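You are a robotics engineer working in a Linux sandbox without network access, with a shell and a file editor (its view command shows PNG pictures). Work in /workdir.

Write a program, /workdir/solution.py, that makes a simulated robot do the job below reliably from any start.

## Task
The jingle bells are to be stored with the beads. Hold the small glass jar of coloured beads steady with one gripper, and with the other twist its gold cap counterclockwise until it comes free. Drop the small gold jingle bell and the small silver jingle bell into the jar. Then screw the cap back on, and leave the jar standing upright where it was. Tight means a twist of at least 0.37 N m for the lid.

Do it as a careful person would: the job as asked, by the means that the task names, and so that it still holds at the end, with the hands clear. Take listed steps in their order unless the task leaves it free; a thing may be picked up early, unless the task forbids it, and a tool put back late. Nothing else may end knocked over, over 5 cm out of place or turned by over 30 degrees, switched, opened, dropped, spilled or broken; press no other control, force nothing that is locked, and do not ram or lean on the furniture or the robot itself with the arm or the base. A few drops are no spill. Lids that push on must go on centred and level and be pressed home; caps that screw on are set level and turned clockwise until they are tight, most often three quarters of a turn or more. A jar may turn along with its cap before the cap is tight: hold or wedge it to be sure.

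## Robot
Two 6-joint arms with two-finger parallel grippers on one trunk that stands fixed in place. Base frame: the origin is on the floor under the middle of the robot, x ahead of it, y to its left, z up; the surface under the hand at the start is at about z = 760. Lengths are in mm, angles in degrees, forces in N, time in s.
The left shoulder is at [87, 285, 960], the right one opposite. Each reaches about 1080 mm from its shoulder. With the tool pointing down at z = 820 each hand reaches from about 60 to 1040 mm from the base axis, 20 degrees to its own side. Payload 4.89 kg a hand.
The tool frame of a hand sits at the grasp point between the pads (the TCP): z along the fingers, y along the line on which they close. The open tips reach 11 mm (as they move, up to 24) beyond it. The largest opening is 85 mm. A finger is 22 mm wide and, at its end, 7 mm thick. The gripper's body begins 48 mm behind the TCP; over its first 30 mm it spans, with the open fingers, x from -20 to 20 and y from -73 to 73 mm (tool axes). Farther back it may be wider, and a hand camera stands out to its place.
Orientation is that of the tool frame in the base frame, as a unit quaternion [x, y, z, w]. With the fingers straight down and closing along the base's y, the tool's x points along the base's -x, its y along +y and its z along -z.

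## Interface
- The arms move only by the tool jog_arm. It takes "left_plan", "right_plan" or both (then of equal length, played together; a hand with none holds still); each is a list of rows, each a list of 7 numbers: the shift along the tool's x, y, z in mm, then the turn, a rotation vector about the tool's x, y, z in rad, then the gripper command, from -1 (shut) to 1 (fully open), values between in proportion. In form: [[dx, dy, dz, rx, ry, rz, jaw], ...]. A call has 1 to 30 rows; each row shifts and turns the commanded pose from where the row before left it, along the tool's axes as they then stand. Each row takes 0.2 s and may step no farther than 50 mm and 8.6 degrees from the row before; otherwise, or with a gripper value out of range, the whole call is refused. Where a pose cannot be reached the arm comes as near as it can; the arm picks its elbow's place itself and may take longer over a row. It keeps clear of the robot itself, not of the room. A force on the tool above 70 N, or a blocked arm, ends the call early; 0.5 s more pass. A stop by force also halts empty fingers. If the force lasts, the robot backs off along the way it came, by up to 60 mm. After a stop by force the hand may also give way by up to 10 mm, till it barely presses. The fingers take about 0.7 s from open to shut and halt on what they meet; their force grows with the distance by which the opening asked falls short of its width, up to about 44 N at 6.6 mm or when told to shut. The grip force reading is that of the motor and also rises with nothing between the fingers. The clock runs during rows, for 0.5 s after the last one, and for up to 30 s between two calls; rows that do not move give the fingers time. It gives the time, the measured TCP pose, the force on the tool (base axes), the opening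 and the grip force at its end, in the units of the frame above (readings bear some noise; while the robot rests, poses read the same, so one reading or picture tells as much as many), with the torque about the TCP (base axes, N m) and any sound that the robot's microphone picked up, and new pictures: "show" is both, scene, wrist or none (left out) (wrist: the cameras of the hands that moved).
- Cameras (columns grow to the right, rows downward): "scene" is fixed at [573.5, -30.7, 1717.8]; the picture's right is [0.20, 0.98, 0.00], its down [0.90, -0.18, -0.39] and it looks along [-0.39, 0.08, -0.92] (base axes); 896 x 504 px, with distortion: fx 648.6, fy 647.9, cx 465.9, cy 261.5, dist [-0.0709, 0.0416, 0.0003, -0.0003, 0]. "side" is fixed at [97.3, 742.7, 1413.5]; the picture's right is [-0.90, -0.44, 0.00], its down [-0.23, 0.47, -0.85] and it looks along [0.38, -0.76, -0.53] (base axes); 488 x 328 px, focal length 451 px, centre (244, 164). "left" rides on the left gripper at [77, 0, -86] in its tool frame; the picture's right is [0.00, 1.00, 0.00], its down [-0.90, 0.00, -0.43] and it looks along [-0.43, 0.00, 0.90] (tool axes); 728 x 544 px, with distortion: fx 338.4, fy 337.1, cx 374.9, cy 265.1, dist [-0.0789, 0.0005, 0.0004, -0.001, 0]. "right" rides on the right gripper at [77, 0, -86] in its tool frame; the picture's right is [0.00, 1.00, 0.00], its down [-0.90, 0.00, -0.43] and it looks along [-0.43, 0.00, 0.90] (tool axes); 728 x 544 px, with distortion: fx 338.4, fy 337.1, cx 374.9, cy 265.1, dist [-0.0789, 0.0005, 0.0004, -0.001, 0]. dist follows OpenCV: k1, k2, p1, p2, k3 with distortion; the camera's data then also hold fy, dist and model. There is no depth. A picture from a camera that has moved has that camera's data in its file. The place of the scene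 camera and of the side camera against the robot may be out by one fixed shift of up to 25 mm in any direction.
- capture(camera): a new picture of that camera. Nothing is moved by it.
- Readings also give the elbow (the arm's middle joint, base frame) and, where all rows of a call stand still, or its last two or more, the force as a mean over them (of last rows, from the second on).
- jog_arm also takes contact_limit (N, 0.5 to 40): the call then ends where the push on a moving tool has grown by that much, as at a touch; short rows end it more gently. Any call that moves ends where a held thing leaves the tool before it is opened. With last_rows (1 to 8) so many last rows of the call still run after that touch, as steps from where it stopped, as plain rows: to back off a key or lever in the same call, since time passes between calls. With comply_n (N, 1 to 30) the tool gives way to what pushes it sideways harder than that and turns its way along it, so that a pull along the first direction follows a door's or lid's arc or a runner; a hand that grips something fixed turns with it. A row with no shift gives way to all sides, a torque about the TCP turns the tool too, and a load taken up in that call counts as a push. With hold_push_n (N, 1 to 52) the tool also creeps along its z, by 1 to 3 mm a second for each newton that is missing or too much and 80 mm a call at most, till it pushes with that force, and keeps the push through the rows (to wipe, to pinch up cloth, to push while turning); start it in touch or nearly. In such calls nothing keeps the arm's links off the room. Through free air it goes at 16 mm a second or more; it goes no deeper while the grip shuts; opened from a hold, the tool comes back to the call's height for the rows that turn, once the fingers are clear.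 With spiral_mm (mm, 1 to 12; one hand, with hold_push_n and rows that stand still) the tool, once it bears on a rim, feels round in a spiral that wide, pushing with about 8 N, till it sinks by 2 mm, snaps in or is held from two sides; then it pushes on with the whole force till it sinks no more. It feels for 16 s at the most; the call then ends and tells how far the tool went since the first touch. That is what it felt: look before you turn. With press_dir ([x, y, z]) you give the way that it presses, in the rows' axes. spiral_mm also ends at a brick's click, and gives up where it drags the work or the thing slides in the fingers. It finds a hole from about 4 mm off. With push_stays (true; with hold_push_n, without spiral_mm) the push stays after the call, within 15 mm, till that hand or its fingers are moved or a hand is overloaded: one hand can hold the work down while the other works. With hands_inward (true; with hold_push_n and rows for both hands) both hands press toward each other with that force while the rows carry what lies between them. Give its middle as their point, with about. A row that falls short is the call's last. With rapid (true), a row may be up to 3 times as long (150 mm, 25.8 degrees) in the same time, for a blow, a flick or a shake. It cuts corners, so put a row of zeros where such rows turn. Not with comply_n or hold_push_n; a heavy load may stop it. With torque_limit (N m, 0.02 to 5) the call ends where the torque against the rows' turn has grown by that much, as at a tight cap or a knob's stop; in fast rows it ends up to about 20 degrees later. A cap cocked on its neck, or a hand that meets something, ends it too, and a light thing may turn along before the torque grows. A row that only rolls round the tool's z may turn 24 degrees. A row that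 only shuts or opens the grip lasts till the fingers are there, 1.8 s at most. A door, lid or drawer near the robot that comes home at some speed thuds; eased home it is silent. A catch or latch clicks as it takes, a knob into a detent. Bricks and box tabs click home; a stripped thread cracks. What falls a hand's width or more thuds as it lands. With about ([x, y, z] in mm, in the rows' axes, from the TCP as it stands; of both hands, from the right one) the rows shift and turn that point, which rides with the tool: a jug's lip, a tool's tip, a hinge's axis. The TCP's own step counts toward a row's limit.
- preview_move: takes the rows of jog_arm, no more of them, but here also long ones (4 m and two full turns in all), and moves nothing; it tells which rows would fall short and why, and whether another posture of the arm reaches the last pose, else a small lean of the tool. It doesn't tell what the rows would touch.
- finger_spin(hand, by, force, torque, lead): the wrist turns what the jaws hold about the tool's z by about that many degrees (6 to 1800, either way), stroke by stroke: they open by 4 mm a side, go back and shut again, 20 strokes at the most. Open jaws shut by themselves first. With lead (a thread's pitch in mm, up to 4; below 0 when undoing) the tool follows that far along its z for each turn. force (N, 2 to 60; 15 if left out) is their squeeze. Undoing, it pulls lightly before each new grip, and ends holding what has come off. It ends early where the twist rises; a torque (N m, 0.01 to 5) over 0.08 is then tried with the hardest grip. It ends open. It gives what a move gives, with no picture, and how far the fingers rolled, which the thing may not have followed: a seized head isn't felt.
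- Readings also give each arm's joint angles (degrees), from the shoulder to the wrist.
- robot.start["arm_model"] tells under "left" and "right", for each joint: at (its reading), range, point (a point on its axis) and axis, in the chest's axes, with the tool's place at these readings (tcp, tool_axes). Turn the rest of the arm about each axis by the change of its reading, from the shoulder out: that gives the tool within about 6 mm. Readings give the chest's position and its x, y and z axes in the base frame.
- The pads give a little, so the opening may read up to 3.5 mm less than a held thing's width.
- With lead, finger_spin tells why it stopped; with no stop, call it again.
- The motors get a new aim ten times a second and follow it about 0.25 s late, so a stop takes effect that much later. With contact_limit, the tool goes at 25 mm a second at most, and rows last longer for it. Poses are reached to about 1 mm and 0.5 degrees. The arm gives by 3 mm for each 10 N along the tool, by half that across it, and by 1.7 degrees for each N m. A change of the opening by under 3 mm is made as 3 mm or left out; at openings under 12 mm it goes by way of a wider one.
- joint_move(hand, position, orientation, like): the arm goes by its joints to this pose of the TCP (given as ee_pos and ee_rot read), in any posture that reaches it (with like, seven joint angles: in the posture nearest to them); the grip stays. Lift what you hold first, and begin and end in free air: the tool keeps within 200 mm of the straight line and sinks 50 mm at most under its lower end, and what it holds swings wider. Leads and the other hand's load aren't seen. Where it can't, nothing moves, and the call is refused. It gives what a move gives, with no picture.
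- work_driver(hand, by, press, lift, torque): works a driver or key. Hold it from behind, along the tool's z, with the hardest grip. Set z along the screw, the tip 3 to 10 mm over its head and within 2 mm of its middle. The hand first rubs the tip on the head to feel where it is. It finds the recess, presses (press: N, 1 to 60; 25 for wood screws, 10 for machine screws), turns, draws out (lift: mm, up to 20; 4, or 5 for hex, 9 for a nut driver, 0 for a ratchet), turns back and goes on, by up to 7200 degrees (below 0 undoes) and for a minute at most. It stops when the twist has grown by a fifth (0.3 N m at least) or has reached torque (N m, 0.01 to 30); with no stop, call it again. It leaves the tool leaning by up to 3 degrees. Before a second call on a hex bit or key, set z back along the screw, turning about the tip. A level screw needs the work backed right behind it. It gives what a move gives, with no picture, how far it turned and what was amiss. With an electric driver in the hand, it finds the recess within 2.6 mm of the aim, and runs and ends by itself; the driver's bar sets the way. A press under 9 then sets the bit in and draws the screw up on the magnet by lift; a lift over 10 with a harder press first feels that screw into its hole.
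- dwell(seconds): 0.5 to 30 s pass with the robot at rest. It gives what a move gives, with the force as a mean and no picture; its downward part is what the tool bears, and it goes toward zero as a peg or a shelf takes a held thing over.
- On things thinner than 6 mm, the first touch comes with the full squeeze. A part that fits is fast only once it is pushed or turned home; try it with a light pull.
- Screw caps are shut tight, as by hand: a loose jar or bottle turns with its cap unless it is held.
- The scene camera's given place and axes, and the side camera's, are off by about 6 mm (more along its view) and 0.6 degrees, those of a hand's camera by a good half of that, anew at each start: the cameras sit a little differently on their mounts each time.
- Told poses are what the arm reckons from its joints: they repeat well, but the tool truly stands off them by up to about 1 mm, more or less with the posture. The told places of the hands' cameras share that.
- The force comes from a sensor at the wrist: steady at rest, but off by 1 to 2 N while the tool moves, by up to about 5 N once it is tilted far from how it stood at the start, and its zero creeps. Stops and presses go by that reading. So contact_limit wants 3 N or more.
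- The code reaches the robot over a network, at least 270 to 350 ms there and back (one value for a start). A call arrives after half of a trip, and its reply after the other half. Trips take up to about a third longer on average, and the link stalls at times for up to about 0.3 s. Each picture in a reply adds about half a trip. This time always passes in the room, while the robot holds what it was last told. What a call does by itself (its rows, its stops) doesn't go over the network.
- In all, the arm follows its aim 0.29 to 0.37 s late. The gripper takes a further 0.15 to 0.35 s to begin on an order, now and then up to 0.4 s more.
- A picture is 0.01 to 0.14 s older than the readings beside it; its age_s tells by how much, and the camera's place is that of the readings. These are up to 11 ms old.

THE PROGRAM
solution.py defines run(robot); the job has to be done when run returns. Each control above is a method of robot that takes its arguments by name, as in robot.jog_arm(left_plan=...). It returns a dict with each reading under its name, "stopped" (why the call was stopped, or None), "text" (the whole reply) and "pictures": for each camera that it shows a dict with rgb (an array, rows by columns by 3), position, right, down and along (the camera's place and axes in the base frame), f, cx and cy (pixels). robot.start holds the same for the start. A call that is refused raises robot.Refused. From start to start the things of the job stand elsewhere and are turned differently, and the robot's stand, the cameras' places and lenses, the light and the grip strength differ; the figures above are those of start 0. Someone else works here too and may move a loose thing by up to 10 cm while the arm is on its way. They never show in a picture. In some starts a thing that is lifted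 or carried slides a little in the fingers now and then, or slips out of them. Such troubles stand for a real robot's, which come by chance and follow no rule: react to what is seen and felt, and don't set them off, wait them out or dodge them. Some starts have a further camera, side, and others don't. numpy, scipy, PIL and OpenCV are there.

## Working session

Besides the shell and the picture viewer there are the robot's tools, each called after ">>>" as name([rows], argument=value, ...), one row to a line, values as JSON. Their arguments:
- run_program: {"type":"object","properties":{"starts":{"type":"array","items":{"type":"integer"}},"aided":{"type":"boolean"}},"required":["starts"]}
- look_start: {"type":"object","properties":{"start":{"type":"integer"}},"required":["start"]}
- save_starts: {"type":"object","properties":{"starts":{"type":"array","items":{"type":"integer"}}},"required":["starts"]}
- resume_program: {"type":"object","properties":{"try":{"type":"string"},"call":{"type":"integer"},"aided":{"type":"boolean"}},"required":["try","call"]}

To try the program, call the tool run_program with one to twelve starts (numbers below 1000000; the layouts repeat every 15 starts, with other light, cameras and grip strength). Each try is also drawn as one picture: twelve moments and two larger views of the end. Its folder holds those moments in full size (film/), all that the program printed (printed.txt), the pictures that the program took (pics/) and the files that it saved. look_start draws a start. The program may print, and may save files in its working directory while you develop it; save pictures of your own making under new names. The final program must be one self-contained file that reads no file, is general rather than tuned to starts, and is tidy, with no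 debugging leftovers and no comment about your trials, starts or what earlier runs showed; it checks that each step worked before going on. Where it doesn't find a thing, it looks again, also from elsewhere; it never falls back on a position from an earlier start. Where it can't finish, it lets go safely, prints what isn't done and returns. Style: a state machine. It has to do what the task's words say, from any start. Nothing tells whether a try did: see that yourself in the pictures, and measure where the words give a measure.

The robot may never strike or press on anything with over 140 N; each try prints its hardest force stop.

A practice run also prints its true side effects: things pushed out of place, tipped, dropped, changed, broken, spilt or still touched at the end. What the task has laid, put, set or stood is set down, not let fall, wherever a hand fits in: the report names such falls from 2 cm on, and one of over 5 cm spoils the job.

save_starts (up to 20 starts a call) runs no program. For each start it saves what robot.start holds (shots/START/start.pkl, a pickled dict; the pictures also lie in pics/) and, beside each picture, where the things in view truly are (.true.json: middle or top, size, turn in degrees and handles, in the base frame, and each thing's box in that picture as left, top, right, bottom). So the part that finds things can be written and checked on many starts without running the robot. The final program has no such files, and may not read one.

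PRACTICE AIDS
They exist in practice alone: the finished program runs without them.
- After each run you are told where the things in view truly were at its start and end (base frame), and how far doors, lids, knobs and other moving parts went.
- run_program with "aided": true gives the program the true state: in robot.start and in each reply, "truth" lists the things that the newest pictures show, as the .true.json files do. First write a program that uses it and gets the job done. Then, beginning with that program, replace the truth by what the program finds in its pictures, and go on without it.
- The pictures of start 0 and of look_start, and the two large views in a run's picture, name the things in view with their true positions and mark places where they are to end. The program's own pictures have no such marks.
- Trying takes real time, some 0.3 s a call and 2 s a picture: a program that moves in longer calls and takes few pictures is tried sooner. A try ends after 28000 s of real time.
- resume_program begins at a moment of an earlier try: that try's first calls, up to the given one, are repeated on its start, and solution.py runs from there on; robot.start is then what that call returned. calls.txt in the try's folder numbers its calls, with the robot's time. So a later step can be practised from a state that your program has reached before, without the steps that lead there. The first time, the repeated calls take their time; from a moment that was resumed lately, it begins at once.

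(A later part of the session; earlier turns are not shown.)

>>> run_program(starts=[116,101,120,121,122,123,124,125,126,127], aided=true)

```text
start 116: the program ran to its end; ended at 380 s after 172 calls; force stops 0; side effects: none; picture: runs/027_start116/film.png
truly, at the start (base frame, mm): bead jar middle [418.0, 203.0, 804.0], turned 165.0 degrees; jingle bell middle [291.0, 136.0, 770.0], turned -6.0 degrees; jingle bell middle [318.0, 49.0, 770.0], turned -73.0 degrees; lid middle [418.0, 203.0, 844.0], turned 165.0 degrees; bead bowl middle [667.0, 0.0, 783.0], turned 90.0 degrees; mini pom-pom middle [758.0, 15.0, 771.0], turned 105.0 degrees; mini pom-pom middle [766.0, 30.0, 771.0], turned 126.0 degrees; ornament stand middle [572.0, -180.0, 864.0], turned 90.0 degrees; mini pom-pom middle [776.0, 11.0, 771.0], turned 110.0 degrees; mini pom-pom middle [777.0, 44.0, 771.0], turned 152.0 degrees; mini pom-pom middle [783.0, 28.0, 771.0], turned 94.0 degrees; mini pom-pom middle [795.0, 41.0, 771.0], turned 148.0 degrees; coiling dowel middle [685.0, 230.0, 765.0], turned 94.0 degrees; mini pom-pom middle [796.0, 16.0, 771.0], turned 133.0 degrees; pom-pom tray middle [790.0, 5.0, 771.0], turned 90.0 degrees; mini pom-pom middle [797.0, -12.0, 771.0], turned 127.0 degrees
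truly, at the end (base frame, mm): bead jar middle [418.0, 202.0, 804.0], turned 164.0 degrees; jingle bell middle [412.0, 210.0, 790.0], turned 130.0 degrees; jingle bell middle [430.0, 196.0, 796.0], turned -23.0 degrees; sponge middle [550.0, -450.0, 776.0]; lid middle [418.0, 202.0, 844.0], turned -140.0 degrees; star ornament middle [536.0, -345.0, 762.0], turned 110.0 degrees; yarn ball middle [629.0, 679.0, 806.0], turned 110.0 degrees; pipe cleaner middle [603.0, 278.0, 763.0]; pipe cleaner middle [632.0, 277.0, 763.0]
Both bells are in the jar, and its cap is on with 0.60 N m.
OPEN BELL BELL CAP CLOSE

start 101: the program ran to its end; ended at 364 s after 164 calls; force stops 0; side effects: none; picture: runs/027_start101/film.png
truly, at the start (base frame, mm): bead jar middle [418.0, 203.0, 804.0], turned 165.0 degrees; jingle bell middle [291.0, 136.0, 770.0], turned -6.0 degrees; jingle bell middle [318.0, 49.0, 770.0], turned -73.0 degrees; lid middle [418.0, 203.0, 844.0], turned 165.0 degrees; bead bowl middle [667.0, 0.0, 783.0], turned 90.0 degrees; yarn ball middle [629.0, 679.0, 806.0], turned 110.0 degrees; yarn end middle [687.0, 652.0, 776.0]; mini pom-pom middle [758.0, 15.0, 771.0], turned 105.0 degrees; mini pom-pom middle [766.0, 30.0, 771.0], turned 126.0 degrees; ornament stand middle [572.0, -180.0, 864.0], turned 90.0 degrees; mini pom-pom middle [776.0, 11.0, 771.0], turned 110.0 degrees; mini pom-pom middle [777.0, 44.0, 771.0], turned 152.0 degrees; mini pom-pom middle [783.0, 28.0, 771.0], turned 94.0 degrees; pipe cleaner middle [603.0, 278.0, 763.0]; pipe cleaner middle [632.0, 277.0, 763.0]; mini pom-pom middle [795.0, 41.0, 771.0], turned 148.0 degrees
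truly, at the end (base frame, mm): bead jar middle [414.0, 203.0, 804.0], turned 162.0 degrees; jingle bell middle [415.0, 216.0, 792.0], turned 6.0 degrees; jingle bell middle [427.0, 197.0, 796.0], turned -49.0 degrees; sponge middle [550.0, -450.0, 776.0]; lid middle [414.0, 203.0, 844.0], turned -145.0 degrees; star ornament middle [536.0, -345.0, 762.0], turned 110.0 degrees; yarn ball middle [629.0, 679.0, 806.0], turned 110.0 degrees; pipe cleaner middle [603.0, 278.0, 763.0]; pipe cleaner middle [632.0, 277.0, 763.0]
Both bells are in the jar, and its cap is on with 0.60 N m.
OPEN BELL BELL CAP CLOSE

start 120: the program ran to its end; ended at 365 s after 161 calls; force stops 0; side effects: none; picture: runs/027_start120/film.png
truly, at the start (base frame, mm): bead jar middle [354.0, 61.0, 804.0], turned 30.0 degrees; jingle bell middle [337.0, 204.0, 770.0], turned 94.0 degrees; jingle bell middle [407.0, -121.0, 770.0], turned -121.0 degrees; ornament stand middle [572.0, -180.0, 864.0], turned 90.0 degrees; bead bowl middle [468.0, 0.0, 783.0], turned 90.0 degrees; lid middle [354.0, 61.0, 844.0], turned 29.0 degrees; gift box lid middle [720.0, -180.0, 769.0], turned 93.0 degrees; mini pom-pom middle [758.0, 15.0, 771.0], turned 105.0 degrees; star ornament middle [536.0, -345.0, 762.0], turned 110.0 degrees; mini pom-pom middle [776.0, 11.0, 771.0], turned 110.0 degrees; mini pom-pom middle [766.0, 30.0, 771.0], turned 126.0 degrees; pipe cleaner middle [603.0, 278.0, 763.0]; rubber stamp middle [720.0, -330.0, 799.0], turned 158.0 degrees; mini pom-pom middle [797.0, -12.0, 771.0], turned 127.0 degrees; mini pom-pom middle [783.0, 28.0, 771.0], turned 94.0 degrees; pom-pom tray middle [790.0, 5.0, 771.0], turned 90.0 degrees
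truly, at the end (base frame, mm): bead jar middle [351.0, 61.0, 804.0], turned 29.0 degrees; jingle bell middle [360.0, 51.0, 791.0], turned 15.0 degrees; jingle bell middle [354.0, 71.0, 795.0], turned -49.0 degrees; sponge middle [550.0, -450.0, 776.0]; star ornament middle [536.0, -345.0, 762.0], turned 110.0 degrees; pipe cleaner middle [603.0, 278.0, 763.0]; pipe cleaner middle [632.0, 277.0, 763.0]
Both bells are in the jar, and its cap is on with 0.64 N m.
OPEN BELL BELL CAP CLOSE

start 121: the program ran to its end; ended at 353 s after 159 calls; force stops 0; side effects: none; picture: runs/027_start121/film.png
truly, at the start (base frame, mm): bead jar middle [397.0, 154.0, 804.0], turned -45.0 degrees; jingle bell middle [369.0, -10.0, 770.0], turned -97.0 degrees; jingle bell middle [340.0, 54.0, 770.0], turned -64.0 degrees; yarn ball middle [629.0, 629.0, 806.0], turned 110.0 degrees; lid middle [397.0, 154.0, 844.0], turned -45.0 degrees; yarn end middle [687.0, 602.0, 776.0]; ornament stand middle [572.0, -230.0, 864.0], turned 90.0 degrees; bead bowl middle [667.0, -50.0, 783.0], turned 90.0 degrees
truly, at the end (base frame, mm): bead jar middle [397.0, 152.0, 804.0], turned -45.0 degrees; jingle bell middle [394.0, 142.0, 789.0], turned 96.0 degrees; jingle bell middle [411.0, 156.0, 795.0], turned -71.0 degrees; sponge middle [550.0, -500.0, 776.0]; star ornament middle [536.0, -395.0, 762.0], turned 110.0 degrees; yarn ball middle [629.0, 629.0, 806.0], turned 110.0 degrees; lid middle [397.0, 152.0, 844.0], turned -38.0 degrees; ornament stand middle [572.0, -230.0, 864.0], turned 90.0 degrees; yarn end middle [687.0, 602.0, 776.0]; rubber stamp middle [720.0, -380.0, 799.0], turned 158.0 degrees
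Both bells are in the jar, and its cap is on with 0.63 N m.
OPEN BELL BELL CAP CLOSE

start 122: the program ran to its end; ended at 456 s after 207 calls; force stops 0; side effects: none; picture: runs/027_start122/film.png
truly, at the start (base frame, mm): bead jar middle [307.0, 48.0, 804.0], turned -154.0 degrees; jingle bell middle [367.0, -218.0, 770.0], turned -112.0 degrees; jingle bell middle [323.0, -33.0, 770.0], turned 11.0 degrees; ornament stand middle [622.0, -180.0, 864.0], turned 90.0 degrees; pipe cleaner middle [653.0, 278.0, 763.0]; pipe cleaner middle [682.0, 277.0, 763.0]; star ornament middle [586.0, -345.0, 762.0], turned 110.0 degrees; coiling dowel middle [735.0, 230.0, 765.0], turned 94.0 degrees; lid middle [307.0, 48.0, 844.0], turned -154.0 degrees; bead bowl middle [694.0, 0.0, 783.0], turned 90.0 degrees
truly, at the end (base frame, mm): bead jar middle [294.0, 31.0, 804.0], turned -174.0 degrees; jingle bell middle [290.0, 38.0, 793.0], turned -98.0 degrees; jingle bell middle [307.0, 26.0, 794.0], turned -118.0 degrees; sponge middle [600.0, -450.0, 776.0]; star ornament middle [586.0, -345.0, 762.0], turned 110.0 degrees; yarn ball middle [679.0, 679.0, 806.0], turned 110.0 degrees
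The cap slipped out of the fingers; looking for it.
Both bells are in the jar, and its cap is on with 0.66 N m.
OPEN park_cap recover_load survey check_cap hold_jar aim_at_cap unscrew park_cap BELL BELL CAP CLOSE

start 123: the program ran to its end; ended at 365 s after 163 calls; force stops 0; side effects: none; picture: runs/027_start123/film.png
truly, at the start (base frame, mm): bead jar middle [314.0, 204.0, 804.0], turned -111.0 degrees; jingle bell middle [389.0, 92.0, 770.0], turned 56.0 degrees; jingle bell middle [295.0, -191.0, 770.0], turned -71.0 degrees; bead bowl middle [659.0, -50.0, 783.0], turned 90.0 degrees; ornament stand middle [622.0, -230.0, 864.0], turned 90.0 degrees; yarn ball middle [679.0, 629.0, 806.0], turned 110.0 degrees; lid middle [314.0, 204.0, 844.0], turned -111.0 degrees; yarn end middle [737.0, 602.0, 776.0]; gift box lid middle [770.0, -230.0, 769.0], turned 93.0 degrees; pipe cleaner middle [653.0, 228.0, 763.0]; mini pom-pom middle [808.0, -35.0, 771.0], turned 105.0 degrees; mini pom-pom middle [816.0, -20.0, 771.0], turned 126.0 degrees; pipe cleaner middle [682.0, 227.0, 763.0]; mini pom-pom middle [826.0, -39.0, 771.0], turned 110.0 degrees
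truly, at the end (base frame, mm): bead jar middle [314.0, 203.0, 804.0], turned -111.0 degrees; jingle bell middle [303.0, 205.0, 792.0], turned -11.0 degrees; jingle bell middle [324.0, 194.0, 794.0], turned -95.0 degrees; sponge middle [600.0, -500.0, 776.0]; lid middle [314.0, 203.0, 844.0], turned -59.0 degrees; star ornament middle [586.0, -395.0, 762.0], turned 110.0 degrees; yarn ball middle [679.0, 629.0, 806.0], turned 110.0 degrees
Both bells are in the jar, and its cap is on with 0.63 N m.
OPEN BELL BELL CAP CLOSE

start 124: the program ran to its end; ended at 361 s after 162 calls; force stops 0; side effects: none; picture: runs/027_start124/film.png
truly, at the start (base frame, mm): bead jar middle [397.0, 225.0, 804.0], turned -76.0 degrees; jingle bell middle [297.0, -220.0, 770.0], turned 47.0 degrees; jingle bell middle [344.0, -139.0, 770.0], turned 157.0 degrees; bead bowl middle [550.0, -91.0, 783.0], turned 90.0 degrees; ornament stand middle [572.0, -230.0, 864.0], turned 90.0 degrees; gift box lid middle [720.0, -230.0, 769.0], turned 93.0 degrees; mini pom-pom middle [758.0, -35.0, 771.0], turned 105.0 degrees; mini pom-pom middle [766.0, -20.0, 771.0], turned 126.0 degrees; mini pom-pom middle [776.0, -39.0, 771.0], turned 110.0 degrees; star ornament middle [536.0, -395.0, 762.0], turned 110.0 degrees; mini pom-pom middle [797.0, -62.0, 771.0], turned 127.0 degrees; mini pom-pom middle [783.0, -22.0, 771.0], turned 94.0 degrees; yarn ball middle [629.0, 629.0, 806.0], turned 110.0 degrees; mini pom-pom middle [777.0, -6.0, 771.0], turned 152.0 degrees; pom-pom tray middle [790.0, -45.0, 771.0], turned 90.0 degrees; mini pom-pom middle [796.0, -34.0, 771.0], turned 133.0 degrees
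truly, at the end (base frame, mm): bead jar middle [397.0, 226.0, 804.0], turned -78.0 degrees; jingle bell middle [387.0, 218.0, 791.0], turned -162.0 degrees; jingle bell middle [415.0, 219.0, 796.0], turned 16.0 degrees; sponge middle [550.0, -500.0, 776.0]; lid middle [397.0, 226.0, 844.0], turned -26.0 degrees; star ornament middle [536.0, -395.0, 762.0], turned 110.0 degrees; yarn ball middle [629.0, 629.0, 806.0], turned 110.0 degrees; ornament stand middle [572.0, -230.0, 864.0], turned 90.0 degrees; yarn end middle [687.0, 602.0, 776.0]; rubber stamp middle [720.0, -380.0, 799.0], turned 158.0 degrees
truly, parts that move: brown first winding arch turns from 0 (shut) to 120 (open) degrees: 0 at the start, 0 to 0 on the way, 0 at the end
Both bells are in the jar, and its cap is on with 0.67 N m.
OPEN BELL BELL CAP CLOSE

start 125: the program ran to its end; ended at 373 s after 164 calls; force stops 0; side effects: none; picture: runs/027_start125/film.png
truly, at the start (base frame, mm): bead jar middle [257.0, 137.0, 804.0], turned 177.0 degrees; jingle bell middle [311.0, 9.0, 770.0], turned -29.0 degrees; jingle bell middle [352.0, -145.0, 770.0], turned -142.0 degrees; bead bowl middle [502.0, 0.0, 783.0], turned 90.0 degrees; ornament stand middle [572.0, -180.0, 864.0], turned 90.0 degrees; pipe cleaner middle [603.0, 278.0, 763.0]; pipe cleaner middle [632.0, 278.0, 763.0]; gift box lid middle [720.0, -180.0, 769.0], turned 93.0 degrees; yarn ball middle [628.0, 679.0, 806.0], turned 110.0 degrees; coiling dowel middle [685.0, 230.0, 765.0], turned 94.0 degrees; mini pom-pom middle [758.0, 16.0, 771.0], turned 105.0 degrees; mini pom-pom middle [766.0, 31.0, 771.0], turned 126.0 degrees; mini pom-pom middle [776.0, 11.0, 771.0], turned 110.0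 degrees; yarn end middle [686.0, 652.0, 776.0]; mini pom-pom middle [783.0, 29.0, 771.0], turned 94.0 degrees; mini pom-pom middle [797.0, -11.0, 771.0], turned 127.0 degrees
truly, at the end (base frame, mm): bead jar middle [256.0, 139.0, 804.0], turned 176.0 degrees; jingle bell middle [253.0, 151.0, 791.0], turned -141.0 degrees; jingle bell middle [269.0, 136.0, 795.0], turned 23.0 degrees; sponge middle [550.0, -450.0, 776.0]; star ornament middle [536.0, -345.0, 762.0], turned 110.0 degrees; yarn ball middle [628.0, 679.0, 806.0], turned 110.0 degrees; pipe cleaner middle [603.0, 278.0, 763.0]; lid middle [256.0, 139.0, 844.0], turned -133.0 degrees; pipe cleaner middle [632.0, 278.0, 763.0]
Both bells are in the jar, and its cap is on with 0.65 N m.
OPEN BELL BELL CAP CLOSE

start 126: the program ran to its end; ended at 339 s after 160 calls; force stops 0; side effects: none; picture: runs/027_start126/film.png
truly, at the start (base frame, mm): bead jar middle [283.0, 97.0, 804.0], turned -104.0 degrees; jingle bell middle [322.0, -87.0, 770.0], turned 0.0 degrees; jingle bell middle [441.0, -29.0, 770.0], turned 132.0 degrees; ornament stand middle [572.0, -80.0, 864.0], turned 90.0 degrees; gift box lid middle [720.0, -80.0, 769.0], turned 93.0 degrees; rubber stamp middle [720.0, -230.0, 799.0], turned 158.0 degrees; star ornament middle [536.0, -245.0, 762.0], turned 110.0 degrees; bead bowl middle [550.0, 71.0, 783.0], turned 90.0 degrees; gift box middle [840.0, -80.0, 795.0], turned 90.0 degrees; pipe cleaner middle [603.0, 378.0, 763.0]; sponge middle [550.0, -350.0, 776.0]; pipe cleaner middle [632.0, 377.0, 763.0]; coiling dowel middle [685.0, 330.0, 765.0], turned 94.0 degrees; ink pad middle [720.0, -350.0, 768.0], turned 90.0 degrees; mini pom-pom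 middle [758.0, 115.0, 771.0], turned 105.0 degrees; mini pom-pom middle [797.0, 88.0, 771.0], turned 127.0 degrees
truly, at the end (base frame, mm): bead jar middle [282.0, 95.0, 804.0], turned -105.0 degrees; jingle bell middle [271.0, 95.0, 791.0], turned -72.0 degrees; jingle bell middle [294.0, 87.0, 794.0], turned -39.0 degrees; sponge middle [550.0, -350.0, 776.0]; pipe cleaner middle [603.0, 378.0, 763.0]; pipe cleaner middle [632.0, 377.0, 763.0]; star ornament middle [536.0, -245.0, 762.0], turned 110.0 degrees; coiling dowel middle [685.0, 330.0, 765.0], turned 94.0 degrees
Both bells are in the jar, and its cap is on with 0.69 N m.
OPEN BELL BELL CAP CLOSE

start 127: the program ran to its end; ended at 378 s after 165 calls; force stops 0; side effects: none; picture: runs/027_start127/film.png
truly, at the start (base frame, mm): bead jar middle [411.0, 141.0, 804.0], turned 95.0 degrees; jingle bell middle [441.0, -73.0, 770.0], turned 101.0 degrees; jingle bell middle [246.0, -248.0, 770.0], turned -92.0 degrees; lid middle [411.0, 141.0, 844.0], turned 95.0 degrees; ornament stand middle [572.0, -230.0, 864.0], turned 90.0 degrees; pipe cleaner middle [603.0, 228.0, 763.0]; pipe cleaner middle [632.0, 227.0, 763.0]; coiling dowel middle [685.0, 180.0, 765.0], turned 94.0 degrees; bead bowl middle [599.0, -50.0, 783.0], turned 90.0 degrees; gift box lid middle [720.0, -230.0, 769.0], turned 93.0 degrees; wooden base middle [770.0, 140.0, 765.0], turned 90.0 degrees; star ornament middle [536.0, -395.0, 762.0], turned 110.0 degrees; rubber stamp middle [720.0, -380.0, 799.0], turned 158.0 degrees; mini pom-pom middle [758.0, -35.0, 771.0], turned 105.0 degrees; toy hat brim middle [850.0, 125.0, 762.0], turned 90.0 degrees
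truly, at the end (base frame, mm): bead jar middle [412.0, 141.0, 804.0], turned 95.0 degrees; jingle bell middle [424.0, 144.0, 793.0], turned 68.0 degrees; jingle bell middle [408.0, 128.0, 795.0], turned -93.0 degrees; sponge middle [550.0, -500.0, 776.0]; star ornament middle [536.0, -395.0, 762.0], turned 110.0 degrees; yarn ball middle [629.0, 629.0, 806.0], turned 110.0 degrees; lid middle [412.0, 141.0, 844.0], turned 146.0 degrees; ornament stand middle [572.0, -230.0, 864.0], turned 90.0 degrees; yarn end middle [687.0, 602.0, 776.0]; rubber stamp middle [720.0, -380.0, 799.0], turned 158.0 degrees
Both bells are in the jar, and its cap is on with 0.65 N m.
OPEN BELL BELL CAP CLOSE
```

```bash
cd /workdir; grep -n "MOVED bead jar\|^== " runs/027_start122/log.txt | cut -c1-150 | head -70; grep -n "== unscrew" runs/027_start122/log.txt
```

```text
1:== survey
11:== hold_jar
23:== aim_at_cap
28:== unscrew
35:   MOVED bead jar 0 [306.0, 48.0, 804.0] -> [306.0, 48.0, 806.0] tilt 0
39:   MOVED bead jar 0 [306.0, 48.0, 806.0] -> [306.0, 48.0, 804.0] tilt 0
49:   MOVED bead jar 0 [306.0, 49.0, 804.0] -> [306.0, 48.0, 809.0] tilt 0
51:== park_cap
54:   MOVED bead jar 0 [306.0, 48.0, 809.0] -> [310.0, 53.0, 809.0] tilt 29
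56:== park_cap
57:== recover_load
59:== survey
62:   MOVED bead jar 0 [310.0, 53.0, 809.0] -> [293.0, 32.0, 804.0] tilt 0
75:== check_cap
84:== hold_jar
96:== aim_at_cap
101:== unscrew
107:   MOVED bead jar 0 [293.0, 32.0, 804.0] -> [293.0, 32.0, 806.0] tilt 0
111:   MOVED bead jar 0 [293.0, 32.0, 806.0] -> [293.0, 32.0, 804.0] tilt 0
118:   MOVED bead jar 0 [293.0, 32.0, 804.0] -> [293.0, 32.0, 806.0] tilt 0
122:   MOVED bead jar 0 [293.0, 32.0, 806.0] -> [293.0, 32.0, 804.0] tilt 0
133:== park_cap
147:== pick_bell
155:== drop_bell
164:== check_bell
165:== pick_bell
174:== drop_bell
184:== check_bell
185:== measure_neck
192:== fetch_cap
207:== set_cap
222:== check_cap
230:== hold_jar
242:== aim_at_cap
247:== tighten
272:== check_tight
278:== finish
28:== unscrew
101:== unscrew
```

```bash
cd /workdir; sed -n 11,132p runs/027_start122/log.txt | cut -c1-290
```

```text
== hold_jar
  -> plan_hold ['left', np.float64(232.5)]
 #13 28s r n10 [400.3, -480.1, 1080.0] yaw 180.0 F [0.0, -0.4, 0.1] T [0.05, 0.01, 0.01] gap 85.2 
 #14 32s l n17 [372.0, 131.5, 928.2] yaw 232.3 F [7.0, 0.2, 1.1] T [0.1, 0.21, -0.72] gap 85.2 
  -> sight [306.36, 48.51]
 #16 37s l n7 [371.5, 134.6, 836.8] yaw 232.4 F [7.8, 0.4, 1.5] T [0.13, 0.21, -0.8] gap 85.2 
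  -> sight [306.4, 48.3]
 #18 41s l n4 [340.2, 93.2, 817.7] yaw 232.3 F [7.9, 0.3, 0.6] T [0.06, 0.31, -0.82] gap 85.2 
  -> sight [306.69, 48.99]
 #20 45s l n4 [309.2, 52.8, 799.1] yaw 232.3 F [7.7, 0.3, 1.1] T [0.11, 0.26, -0.79] gap 85.2 
  -> sight [307.08, 49.46]
 #22 48s l n1 [309.3, 53.0, 799.0] yaw 232.4 F [7.6, 0.4, 0.8] T [0.07, 0.28, -0.78] gap 59.2 
== aim_at_cap
 #23 53s r n21 [307.4, 49.5, 909.6] yaw 277.3 F [0.6, -0.6, 0.8] T [0.08, 0.1, 0.01] gap 66.5 
 #25 57s r n12 [307.6, 49.4, 910.0] yaw 187.5 F [0.1, -0.3, 0.4] T [0.04, 0.03, 0.02] gap 66.5 
   shares [1.0, 1.0] 0.46 -0.4
  -> measure [306.51, 47.61, 850.0]
== unscrew
 #27 61s r n11 [307.0, 47.7, 859.9] yaw 187.6 F [-1.0, -0.4, 1.0] T [0.06, -0.15, 0.03] gap 66.5 
 #28 62s r n3 [306.0, 47.9, 860.0] yaw 187.6 F [-0.5, -0.5, 1.0] T [0.08, -0.06, 0.02] gap 66.5 
 #29 64s r n3 [306.7, 47.6, 859.6] yaw 187.2 F [-0.3, -0.4, 1.2] T [0.06, -0.02, 0.02] gap 66.5 
 #30 66s r n1 [306.7, 47.7, 859.8] yaw 187.2 F [-0.1, -0.7, 0.7] T [0.11, 0.0, 0.02] gap 50.5 
 #31 69s r n8 [306.4, 47.8, 860.4] yaw 232.1 F [1.0, 0.7, 0.2] T [0.1, 0.36, 0.01] gap 50.5 
 #32 71s r n5 [306.4, 47.4, 862.3] yaw 232.1 F [-1.0, 1.0, -9.3] T [0.11, 0.0, 0.01] gap 50.5 
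   MOVED bead jar 0 [306.0, 48.0, 804.0] -> [306.0, 48.0, 806.0] tilt 0
   MOVED lid 0 [306.0, 48.0, 845.0] -> [306.0, 48.0, 847.0] tilt 0
pull 1.9 -9.3
 #33 72s r n1 [306.5, 47.7, 860.5] yaw 232.2 F [-1.0, -0.1, 0.4] T [0.16, 0.1, -0.02] gap 50.5 
   MOVED bead jar 0 [306.0, 48.0, 806.0] -> [306.0, 48.0, 804.0] tilt 0
   MOVED lid 0 [306.0, 48.0, 847.0] -> [306.0, 48.0, 845.0] tilt 0
 #34 74s r n1 [306.5, 47.8, 860.6] yaw 232.2 F [0.6, -0.1, 0.5] T [0.02, 0.1, 0.02] gap 66.5 
 #35 76s r n6 [306.7, 47.5, 860.3] yaw 187.5 F [0.1, -0.2, 0.0] T [0.02, 0.02, 0.0] gap 66.5 
 #36 78s r n1 [306.6, 47.9, 860.6] yaw 187.5 F [0.2, -0.1, -0.2] T [0.04, 0.04, 0.0] gap 50.8 
 #37 82s r n14 [306.3, 47.6, 861.8] yaw 277.3 F [-2.3, 2.3, 0.1] T [0.06, 0.13, 0.01] gap 50.8 
   MOVED lid 0 [306.0, 48.0, 844.0] -> [306.0, 48.0, 846.0] tilt 0
 #38 85s r n5 [306.3, 47.6, 868.1] yaw 277.2 F [-1.0, -0.9, 0.3] T [0.1, -0.01, 0.02] gap 50.8 
pull 6.3 0.3
 #39 87s r n5 [306.2, 46.8, 873.3] yaw 277.2 F [1.6, 1.6, -27.0] T [0.13, -0.29, 0.06] gap 50.8 
   MOVED bead jar 0 [306.0, 49.0, 804.0] -> [306.0, 48.0, 809.0] tilt 0
   MOVED lid 0 [306.0, 49.0, 846.0] -> [306.0, 48.0, 851.0] tilt 0
== park_cap
  -> parking_pose [433.37, 1.43, 783.8, 277.22, 90.0]
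 #40 90s r n12 [373.6, 23.3, 894.8] yaw 277.2 F [-0.4, -0.5, 0.0] T [0.05, -0.05, 0.01] gap 0.0 stopped in row 7 (right hand): the held thing left the tool; the commanded pose is now the measured one
   MOVED bead jar 0 [306.0, 48.0, 809.0] -> [310.0, 53.0, 809.0] tilt 29
   MOVED lid 0 [306.0, 48.0, 851.0] -> [323.0, 70.0, 846.0] tilt 29
== park_cap
== recover_load
 #41 92s r n3 [373.6, 23.4, 920.2] yaw 277.2 F [-0.3, 0.1, -0.2] T [-0.02, -0.04, 0.02] gap 0.0 
== survey
 #42 97s r n21 [400.0, -480.4, 1080.4] yaw 179.9 F [0.6, -0.7, 1.4] T [0.09, 0.08, 0.02] gap 84.8 
 #43 98s l n1 [309.7, 52.7, 801.4] yaw 232.5 F [7.7, 0.1, 0.6] T [0.08, 0.29, -0.8] gap 85.2 
   MOVED bead jar 0 [310.0, 53.0, 809.0] -> [293.0, 32.0, 804.0] tilt 0
   MOVED lid 0 [323.0, 70.0, 846.0] -> [293.0, 32.0, 846.0] tilt 0
 #44 101s l n8 [372.5, 134.8, 839.2] yaw 232.5 F [7.5, -0.1, 1.1] T [0.12, 0.24, -0.82] gap 85.2 
 #45 106s l n19 [400.9, 480.4, 1083.1] yaw 180.1 F [0.0, 0.3, 0.1] T [-0.04, 0.0, 0.02] gap 85.2 
 #46 109s l n11 [470.5, 199.8, 1082.3] yaw 180.2 F [-0.5, 0.2, -0.1] T [-0.04, -0.05, 0.01] gap 85.2 
 #46 109s r n11 [470.1, -139.9, 1079.7] yaw 179.9 F [-0.4, -1.3, 0.2] T [0.17, -0.07, 0.02] gap 84.8 
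 #49 112s l n4 [471.0, 290.5, 1082.7] yaw 180.1 F [-0.2, 0.2, 0.1] T [-0.02, -0.03, 0.01] gap 85.2 
 #49 112s r n4 [471.0, -49.9, 1079.9] yaw 180.0 F [0.3, -0.3, -0.2] T [0.04, 0.03, 0.02] gap 84.8 
 #52 115s l n6 [320.3, 290.5, 1081.7] yaw 180.1 F [0.5, 0.0, 0.2] T [0.02, 0.06, 0.0] gap 85.2 
 #52 115s r n6 [320.0, -49.7, 1079.4] yaw 179.9 F [0.6, -0.6, 0.0] T [0.09, 0.07, 0.01] gap 84.8 
 #55 118s l n4 [320.8, 199.8, 1082.6] yaw 180.1 F [0.1, 0.4, -0.3] T [-0.07, 0.02, 0.01] gap 85.2 
 #55 118s r n4 [320.4, -140.2, 1079.8] yaw 179.9 F [0.5, 0.0, 0.5] T [-0.02, 0.09, 0.01] gap 84.8 
  -> take_stock [] [292.0, 31.1] None None {'gold': array([ 366.97194719, -221.1629538 ]), 'silver': array([321.40966332, -35.00257269])}
== check_cap
 #58 136s l n10 [400.7, 481.1, 1082.9] yaw 180.1 F [-0.1, -0.5, -0.1] T [0.09, -0.03, 0.0] gap 85.2 
 #59 139s r n11 [292.6, 31.3, 913.5] yaw 179.9 F [-0.1, -0.5, 0.5] T [0.07, -0.02, 0.01] gap 66.0 
  -> sight [291.5, 30.6]
 #61 141s r n2 [292.1, 30.8, 913.2] yaw 179.9 F [0.2, -0.4, 0.6] T [0.05, 0.04, 0.01] gap 66.0 
 #63 145s r n12 [292.2, 30.5, 913.2] yaw 89.9 F [0.3, -0.6, 0.4] T [0.08, 0.05, 0.0] gap 66.0 
   shares [1.0, 1.0] 0.43 -0.13
  -> measure [293.23, 30.72, 851.84]
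check_cap [1.23, -0.38, 1.84]
== hold_jar
  -> plan_hold ['left', np.float64(232.5)]
 #65 151s r n21 [400.5, -480.5, 1080.5] yaw 179.9 F [-0.2, 0.4, 0.4] T [-0.07, -0.02, 0.01] gap 85.2 
 #66 155s l n17 [358.9, 116.3, 929.7] yaw 232.4 F [8.0, 0.4, 1.0] T [0.1, 0.27, -0.82] gap 85.2 
  -> sight [292.25, 32.16]
 #68 160s l n7 [358.8, 117.5, 838.8] yaw 232.6 F [7.5, 0.2, 1.1] T [0.11, 0.24, -0.76] gap 85.2 
  -> sight [292.0, 31.71]
 #70 164s l n4 [326.5, 76.3, 820.0] yaw 232.5 F [7.3, 0.3, 0.6] T [0.06, 0.3, -0.75] gap 85.2 
  -> sight [292.13, 31.87]
 #72 168s l n4 [295.0, 35.6, 800.9] yaw 232.5 F [7.6, 0.7, 1.3] T [0.11, 0.25, -0.76] gap 85.2 
  -> sight [292.28, 32.56]
 #74 171s l n1 [295.2, 35.7, 801.1] yaw 232.6 F [7.8, 0.6, 1.0] T [0.07, 0.28, -0.77] gap 57.5 
== aim_at_cap
 #75 176s r n21 [292.7, 32.0, 911.7] yaw 277.2 F [0.0, -0.6, 0.6] T [0.09, -0.01, 0.02] gap 66.0 
 #77 180s r n12 [292.9, 31.9, 912.1] yaw 187.5 F [-0.8, -0.9, 0.2] T [0.12, -0.12, 0.0] gap 66.0 
   shares [0.96, 1.0] 0.23 -0.41
  -> measure [293.03, 31.28, 851.84]
== unscrew
 #79 184s r n11 [293.9, 31.0, 861.9] yaw 187.5 F [-0.7, -1.2, 0.3] T [0.17, -0.12, 0.01] gap 66.0 
 #80 186s r n3 [292.9, 31.1, 861.8] yaw 187.5 F [0.4, -1.1, 0.1] T [0.16, 0.04, 0.01] gap 66.0 
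 #81 188s r n1 [292.9, 31.5, 862.0] yaw 187.5 F [-0.1, -0.6, 2.4] T [0.08, 0.02, 0.01] gap 50.5 
 #82 190s r n3 [292.9, 31.5, 862.0] yaw 187.5 F [-0.4, -0.8, 2.6] T [0.11, -0.02, 0.01] gap 50.5 
 #83 192s r n5 [292.9, 31.3, 864.4] yaw 187.5 F [1.3, 0.4, -12.0] T [0.09, -0.01, 0.01] gap 50.5 
   MOVED bead jar 0 [293.0, 32.0, 804.0] -> [293.0, 32.0, 806.0] tilt 0
   MOVED lid 0 [293.0, 32.0, 846.0] -> [293.0, 32.0, 848.0] tilt 0
pull 2.4 -12.0
 #84 193s r n1 [293.1, 31.3, 862.1] yaw 187.5 F [-1.0, 1.0, 0.2] T [0.1, -0.03, 0.02] gap 50.5 
   MOVED bead jar 0 [293.0, 32.0, 806.0] -> [293.0, 32.0, 804.0] tilt 0
   MOVED lid 0 [293.0, 32.0, 848.0] -> [293.0, 32.0, 846.0] tilt 0
 #85 195s r n1 [293.1, 31.2, 861.1] yaw 187.5 F [-0.1, -0.7, 0.5] T [0.09, -0.01, 0.03] gap 66.5 
 #86 196s r n1 [293.1, 31.2, 861.2] yaw 187.5 F [0.0, -1.0, 0.5] T [0.13, 0.01, 0.03] gap 66.5 
 #87 198s r n1 [293.1, 31.3, 861.4] yaw 187.5 F [0.2, -0.7, 0.2] T [0.08, 0.03, 0.03] gap 50.5 
 #88 201s r n8 [293.1, 31.4, 862.0] yaw 232.2 F [-0.8, -0.8, 0.6] T [0.12, -0.14, -0.01] gap 50.5 
 #89 203s r n5 [293.2, 31.3, 864.2] yaw 232.2 F [0.9, 0.5, -12.9] T [0.05, -0.12, 0.0] gap 50.5 
   MOVED bead jar 0 [293.0, 32.0, 804.0] -> [293.0, 32.0, 806.0] tilt 0
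   MOVED lid 0 [293.0, 32.0, 847.0] -> [293.0, 32.0, 849.0] tilt 0
pull 2.2 -12.9
 #90 204s r n1 [293.5, 31.3, 862.3] yaw 232.2 F [-0.8, 0.2, -1.7] T [-0.04, -0.08, -0.02] gap 50.5 
   MOVED bead jar 0 [293.0, 32.0, 806.0] -> [293.0, 32.0, 804.0] tilt 0
   MOVED lid 0 [293.0, 32.0, 849.0] -> [293.0, 32.0, 847.0] tilt 0
 #91 206s r n1 [293.4, 31.2, 862.2] yaw 232.7 F [-0.7, -0.4, 0.4] T [0.04, -0.12, 0.0] gap 66.5 
 #92 208s r n6 [293.4, 31.3, 862.2] yaw 187.3 F [-0.1, -0.9, 0.3] T [0.12, -0.03, 0.01] gap 66.5 
 #93 210s r n1 [293.4, 31.2, 862.4] yaw 187.5 F [-0.6, -0.7, 0.3] T [0.06, -0.1, 0.02] gap 50.5 
 #94 214s r n14 [293.1, 31.6, 863.8] yaw 277.5 F [-0.6, -0.7, 0.2] T [0.09, -0.1, 0.01] gap 50.5 
 #95 216s r n5 [293.2, 31.2, 868.8] yaw 277.4 F [-0.6, -0.8, 0.3] T [0.12, -0.1, 0.02] gap 50.5 
   MOVED lid 0 [293.0, 32.0, 848.0] -> [293.0, 32.0, 853.0] tilt 0
pull 5.0 0.3
 #96 218s r n4 [292.6, 31.4, 884.2] yaw 277.4 F [0.0, -0.8, -0.1] T [0.1, -0.01, 0.0] gap 50.5 
   MOVED lid 0 [293.0, 32.0, 853.0] -> [292.0, 31.0, 868.0] tilt 0
```

View /workdir/runs/027_start122/film.png

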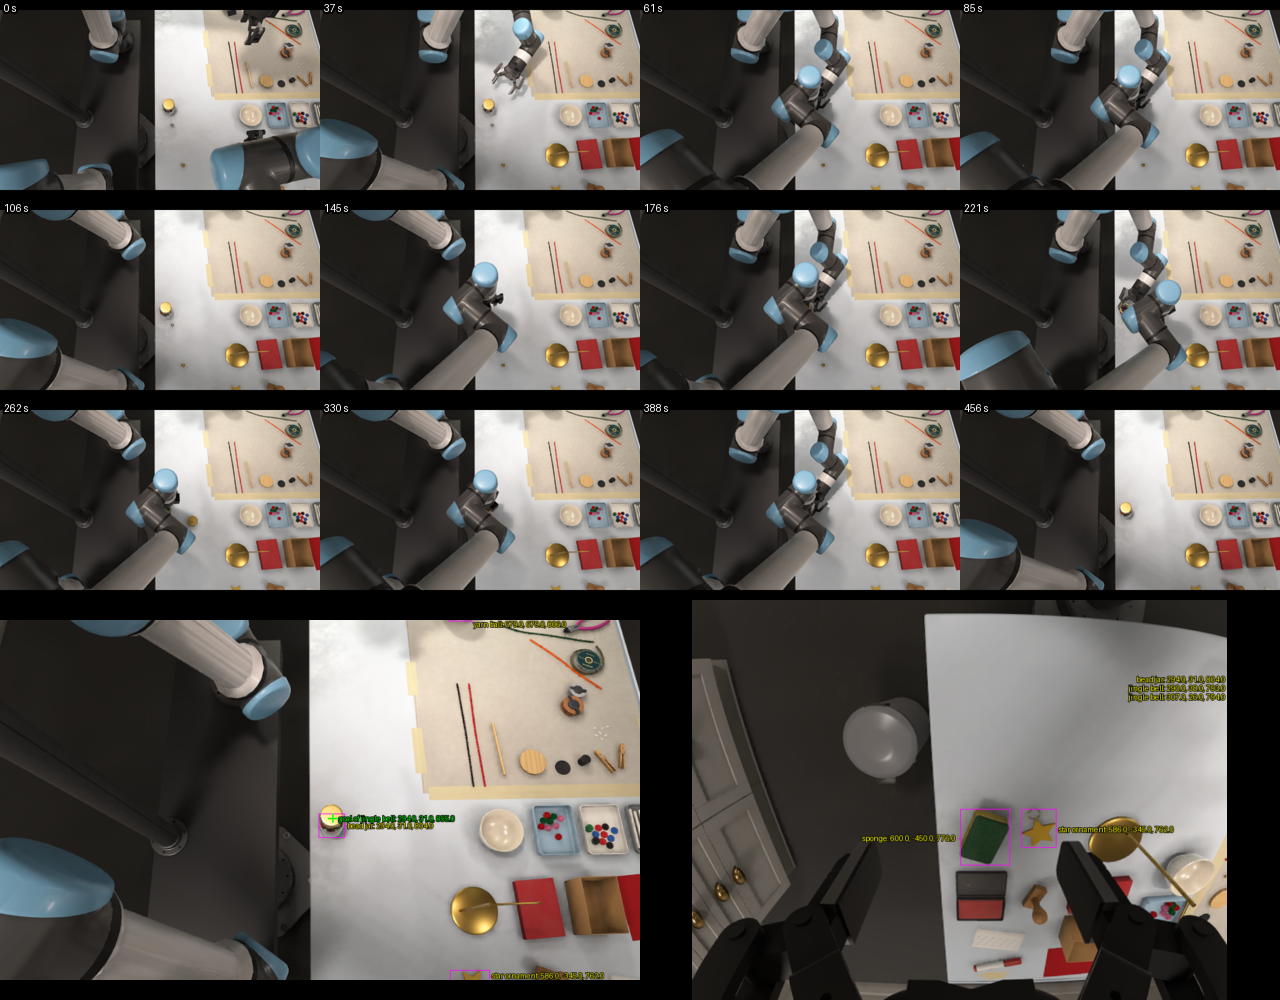

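```bash
cd /workdir
grep -h "^set_cap" runs/0{11,14,15,16,17,19,20,27}_*/log.txt | python3 -c "
import sys,re,numpy as np
R=[[float(x) for x in re.findall(r'-?\d+\.?\d*(?:e-?\d+)?',l)] for l in sys.stdin]
R=np.array([r[:3] for r in R if len(r)>=3]); d=np.hypot(R[:,0],R[:,1])
print(len(R)); print('share',np.sort(R[:,2])[:15]); print('off',np.sort(d)[-15:].round(1))"
grep -h "^pull" runs/0{16,17,19,20,27}_*/log.txt | python3 -c "
import sys,numpy as np
R=np.array([[float(x) for x in l.split()[1:3]] for l in sys.stdin]); 
a=R[R[:,0]<3.3]; b=R[R[:,0]>=3.3]
print(len(a),'on: rise',np.percentile(a[:,0],[0,5,50,95,100]),'F',np.percentile(a[:,1],[0,5,50,95,100]))
print(len(b),'free: rise',np.percentile(b[:,0],[0,5,50,95,100]),'F',np.percentile(b[:,1],[0,5,50,95,100]))"
grep -n "def fit_ring" -A22 src/30_view.py; grep -n "def fit_circle" -A36 src/30_view.py; sed -n 268,330p src/20_robot.py
```

```text
70
share [0.68 0.68 0.68 0.7  0.73 0.73 0.75 0.75 0.75 0.75 0.77 0.77 0.77 0.78
 0.78]
off [1.2 1.2 1.2 1.2 1.3 1.3 1.4 1.4 1.6 1.7 1.7 1.9 2.  2.  2. ]
94 on: rise [0.9   1.365 2.    2.6   3.1  ] F [-15.4   -13.445 -11.2    -8.7    -7.7  ]
34 free: rise [4.9   5.195 6.    6.435 6.7  ] F [-0.9   -0.835 -0.2    0.505  1.1  ]
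136:def fit_ring(view, centre, reach=5.0, arc=180):
137-    """The middle of the open neck's ring; `arc` is how much is in sight either side of its near point."""
138-    angles = view.bearing(centre) + np.pi + np.radians(np.linspace(-arc, arc, 60))
139-    return fit_circle(view, centre, RING_RADIUS, angles, gold_band, reach)
140-
141-
142-def gold_circles(view, low, high, z, inside, outside):
143-    """Places at the height z where a band round them is gold and other bands aren't."""
144-    pitch = 1.5
145-    grid = level_grid(np.subtract(low, 35), np.add(high, 35), z, pitch)
146-    gold = np.clip(view.sample(grid, view.gold)[0], 0, 0.45)
147-    score = cv2.filter2D(gold, -1, band_kernel(*inside, pitch))
148-    score -= np.mean([cv2.filter2D(gold, -1, band_kernel(*band, pitch)) for band in outside], axis=0)
149-    return peaks(grid, score, 0.06, 15, 6)
150-
151-
152-def find_caps(view, low, high, z):
153-    """(top, how sure) of the caps between two corners whose top is at the height z."""
154-    found = []
155-    for guess in gold_circles(view, low, high, z, (19, 25), [(27, 33)]):
156-        away = spokes(np.zeros(3), [view.bearing(guess)], [1.0])[0, 0]
157-        top, share = fit_cap(view, guess + 6 * away, reach=11.0)
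158-        face = view.sample(spokes(top, np.radians(np.arange(0, 360, 10)), [5, 11, 17, 23]), view.gold, view.grey)
99:def fit_circle(view, centre, radius, angles, response, reach):
100-    """Shift a level circle to where a response along its spokes is strongest.
101-
102-    Returns its centre and the share of the spokes that respond there rather than elsewhere.
103-    """
104-    centre = np.array(centre, float)
105-    ways, each = np.column_stack([np.cos(angles), np.sin(angles)]), np.arange(len(angles))
106-    pixel = np.linalg.norm(centre - view.position) / float(view.focal[0])
107-    pitch = pixel / 4
108-    for width in (reach, 2 * pixel):
109-        offsets = np.arange(-1.5 * width - 4 * pixel, 1.5 * width + 4 * pixel, pitch)
110-        yellow, grey = np.mean([view.sample(spokes(centre, angles + side, radius + offsets), view.yellow, view.grey)
111-                                for side in (-0.02, 0.0, 0.02)], axis=0)
112-        strength = np.maximum(response(yellow, grey, pitch), 0)
113-        shifts = width * np.mgrid[-1:1:41j, -1:1:41j].reshape(2, -1).T
114-        votes = strength[each, np.rint((shifts @ ways.T - offsets[0]) / pitch).astype(int)]
115-        best = np.sqrt(votes + 0.02).sum(axis=1).argmax()
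116-        centre[:2] += shifts[best]
117-    return centre, float(np.mean(votes[best] > np.maximum(0.6 * strength.max(axis=1), 0.035)))
118-
119-
120-def gold_edge(yellow, grey, _pitch):
121-    """Where the yellow falls off outward; a step in brightness counts too, for glare or a yellow ground."""
122-    fall, step = (-8 * gaussian_filter1d(profiles, 3, axis=1, order=1) for profiles in (yellow, np.log(grey + 0.15)))
123-    return fall + 0.3 * np.abs(step)
124-
125-
126-def gold_band(yellow, _grey, pitch):
127-    return 2 * (gaussian_filter1d(yellow, 1.0 / pitch, axis=1) - gaussian_filter1d(yellow, 2.5 / pitch, axis=1))
128-
129-
130-def fit_cap(view, top, reach=5.0):
131-    """The middle of the cap's top, by the far part of its edge."""
132-    angles = view.bearing(top) + np.radians(np.linspace(-100, 100, 50))
133-    return fit_circle(view, top, CAP_RADIUS, angles, gold_edge, reach)
134-
135-
    def shape(self, pose=None, joints=None, gap=None, with_load=True):
        """(balls of the gripper, balls of the arm), as they are now or as they would be."""
        pose = self.pose if pose is None else pose
        gripper = hand_balls(max(self.gap, self.asked_gap) if gap is None else gap, self.load if with_load else None)
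        gripper[:, :3] = gripper[:, :3] @ tool_axes(pose).T + pose[:3]
        return gripper, self.arm.balls(self.joints if joints is None else joints)

    def seed(self, pose):
        """Joint angles for a pose with the elbow up and the wrist unwound; None if out of reach."""
        reach = pose[:2] - self.arm.points[0, :2]
        swing = -self.side * np.degrees(np.arctan2(reach[1], reach[0])) - 15
        joints = [swing, 0, 110, 110, 90, swing + self.side * (pose[3] - 180)]
        above = make_pose(pose, max(pose[2], TABLE + 200), pose[3])
        for between in [above] + steps_between(above, pose, 100, 25):
            joints = None if joints is None else self.arm.solve(between, joints)
        return joints

    def shape_at_rest(self):
        return self.shape(self.rest, self.seed(self.rest))

    def rooms(self, poses, joints, posts, other, gap=None):
        """At each pose in turn, the clearances from each post, from the table and from the robot itself."""
        for pose in poses:
            joints = None if joints is None else self.arm.solve(pose, joints)
            if joints is None:
                yield np.full(len(posts) + 3, -np.inf)
                return
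            gripper, arm = self.shape(pose, joints, gap)
            whole, upper_arm = np.vstack([gripper, arm]), arm[:len(arm) // 3]
            links = min(room_between(arm, other[0]), room_between(whole, other[1]), room_between(gripper, upper_arm))
            yield np.r_[room_around(whole, posts), (arm[:, 2] - arm[:, 3]).min() - TABLE,
                        room_between(gripper, other[0]), links - LINK_MARGIN]

    def room(self, poses, posts, other, gap=None):
        """Least clearance over poses that would be taken one after the other."""
        return min(rooms.min() for rooms in self.rooms(poses, self.seed(poses[0]), posts, other, gap))

    def plan(self, goal, posts, wanted):
        """The shortest route that keeps the wanted room, except near its ends; else the roomiest free one."""
        other = self.other.shape()
        ends = [(pose, next(self.rooms([pose], joints, posts, other)))
                for pose, joints in ((self.pose, self.joints), (goal, self.seed(goal)))]
        best, most = None, -np.inf
        for route in routes(self.pose, goal) if np.isfinite(ends[1][1]).all() else []:
            poses = sum((steps_between(a, b, 25, 12) for a, b in zip([self.pose] + route, route)), [])
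            spare = np.inf
            for pose, rooms in zip(poses, self.rooms(poses, self.joints, posts, other)):
                needs = np.minimum(*(near + 0.3 * np.linalg.norm((pose - end)[:3]) - 3 for end, near in ends))
                hits = (rooms < np.minimum(needs, 0) - 3).any() or not np.isfinite(rooms).all()
                spare = -np.inf if hits else min(spare, (rooms - np.minimum(needs, wanted)).min())
                if spare <= most:
                    break
            if spare > most:
                best, most = route, spare
            if most >= 0:
                break
        if best is None:
            raise Stuck(f"the {self.name} hand has no free way to {goal[:3].round()}")
        return best

    def travel(self, goal, posts):
        """Go to a pose through free air. Ends early only if the load is lost."""
        for wanted in (10 if self.load else 20, 45, 70):
```

```bash
cd /workdir; cat > solution.py <<'EOF'
import numpy as np
def show(tag, r):
    t = {x["name"]: x for x in r.get("truth", [])}
    print(tag, r["time"], r["right_ee_pos"], "F", r["right_wrist_force"], "gap", r["right_finger_gap"], "L", r["left_ee_pos"], (r.get("stopped") or "")[:170])
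    print("    ", [(n, t[n].get("middle")) for n in ("lid", "bead jar") if n in t])
def run(robot):
    show("start", robot.start)
    for i in range(3):
        show("lift", robot.jog_arm(right_plan=[[0, 0, -1, 0, 0, 0, -1]] * 22 + [[0, 0, 0, 0, 0, 0, -1]], contact_limit=5))
        show("open", robot.jog_arm(right_plan=[[0, 0, 0, 0, 0, 0, 0.55]]))
        r = robot.jog_arm(right_plan=[[0, 0, 0, 0, 0, 0, 0.55]])
        r = robot.jog_arm(right_plan=[[0, 0, r["right_ee_pos"][2] - 861.8, 0, 0, 0, 0.55]])
        show("shut", robot.jog_arm(right_plan=[[0, 0, 0, 0, 0, 0, -1]]))
EOF
sed -n 1,40p src/90_spy.py | grep -n "truth" 
```

```text
8:    """dev only: logs calls, truth and pictures"""
16:        for t in r.get('truth', []):
```

>>> resume_program(try="027_start122", call=37, aided=true)

```text
start 122: the program ran to its end; ended at 107 s after 15 calls; force stops 0; side effects: bead jar is still touched; bead jar/cap is still touched; picture: runs/028_start122/film.png
truly, at the start (base frame, mm): bead jar middle [307.0, 48.0, 804.0], turned -154.0 degrees; jingle bell middle [367.0, -218.0, 770.0], turned -112.0 degrees; jingle bell middle [323.0, -33.0, 770.0], turned 11.0 degrees; ornament stand middle [622.0, -180.0, 864.0], turned 90.0 degrees; pipe cleaner middle [653.0, 278.0, 763.0]; pipe cleaner middle [682.0, 277.0, 763.0]; star ornament middle [586.0, -345.0, 762.0], turned 110.0 degrees; coiling dowel middle [735.0, 230.0, 765.0], turned 94.0 degrees; lid middle [307.0, 48.0, 844.0], turned -154.0 degrees; bead bowl middle [694.0, 0.0, 783.0], turned 90.0 degrees
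truly, at the end (base frame, mm): bead jar middle [307.0, 48.0, 805.0], turned -154.0 degrees; jingle bell middle [367.0, -218.0, 770.0], turned -112.0 degrees; jingle bell middle [323.0, -33.0, 770.0], turned 11.0 degrees; lid middle [306.0, 48.0, 847.0], turned -19.0 degrees; ornament stand middle [622.0, -180.0, 864.0], turned 90.0 degrees; bead bowl middle [694.0, 0.0, 783.0], turned 90.0 degrees; pipe cleaner middle [653.0, 278.0, 763.0]; pipe cleaner middle [682.0, 277.0, 763.0]
start 82.2 [306.5, 47.7, 861.9] F [-2.3, 2.3, 0.1] gap 50.8 L [309.6, 52.7, 799.1] 
     [('lid', None), ('bead jar', None)]
lift 83.5 [306.7, 47.7, 861.9] F [-2.5, -2.8, 4.0] gap 50.8 L [309.7, 52.6, 799.0] stopped in row 2 (right hand): the force on the tool changed by as much as was asked; the commanded pose now lies on the row's line, as far along as the tool got
     [('lid', None), ('bead jar', None)]
open 85.1 [306.6, 47.7, 861.9] F [0.2, -0.9, -0.6] gap 66.5 L [309.6, 52.5, 799.0] 
     [('lid', None), ('bead jar', None)]
shut 89.8 [306.5, 47.7, 862.1] F [-0.1, -0.5, -0.1] gap 50.8 L [309.7, 52.5, 799.0] 
     [('lid', None), ('bead jar', None)]
lift 91.7 [306.8, 47.6, 862.7] F [-0.3, -1.1, -0.9] gap 50.8 L [309.8, 52.4, 799.8] stopped in row 5 (right hand): the force on the tool changed by as much as was asked; the commanded pose now lies on the row's line, as far along as the tool got
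     [('lid', None), ('bead jar', None)]
open 93.5 [306.7, 47.5, 862.7] F [-0.2, -0.6, -0.3] gap 66.5 L [309.7, 52.3, 799.6] 
     [('lid', None), ('bead jar', None)]
shut 98.5 [306.5, 47.7, 861.6] F [0.6, -0.8, 0.9] gap 50.8 L [309.7, 52.3, 799.6] 
     [('lid', None), ('bead jar', None)]
lift 100.3 [306.6, 47.5, 862.6] F [0.0, -1.0, 0.6] gap 50.8 L [309.7, 52.3, 800.3] stopped in row 5 (right hand): the force on the tool changed by as much as was asked; the commanded pose now lies on the row's line, as far along as the tool got
     [('lid', None), ('bead jar', None)]
open 101.8 [306.6, 47.5, 862.6] F [0.6, -0.8, 0.4] gap 66.5 L [309.6, 52.1, 800.2] 
     [('lid', None), ('bead jar', None)]
shut 106.6 [306.5, 47.7, 861.5] F [0.1, -0.7, 0.6] gap 50.8 L [309.7, 52.2, 800.2] 
     [('lid', None), ('bead jar', None)]
```

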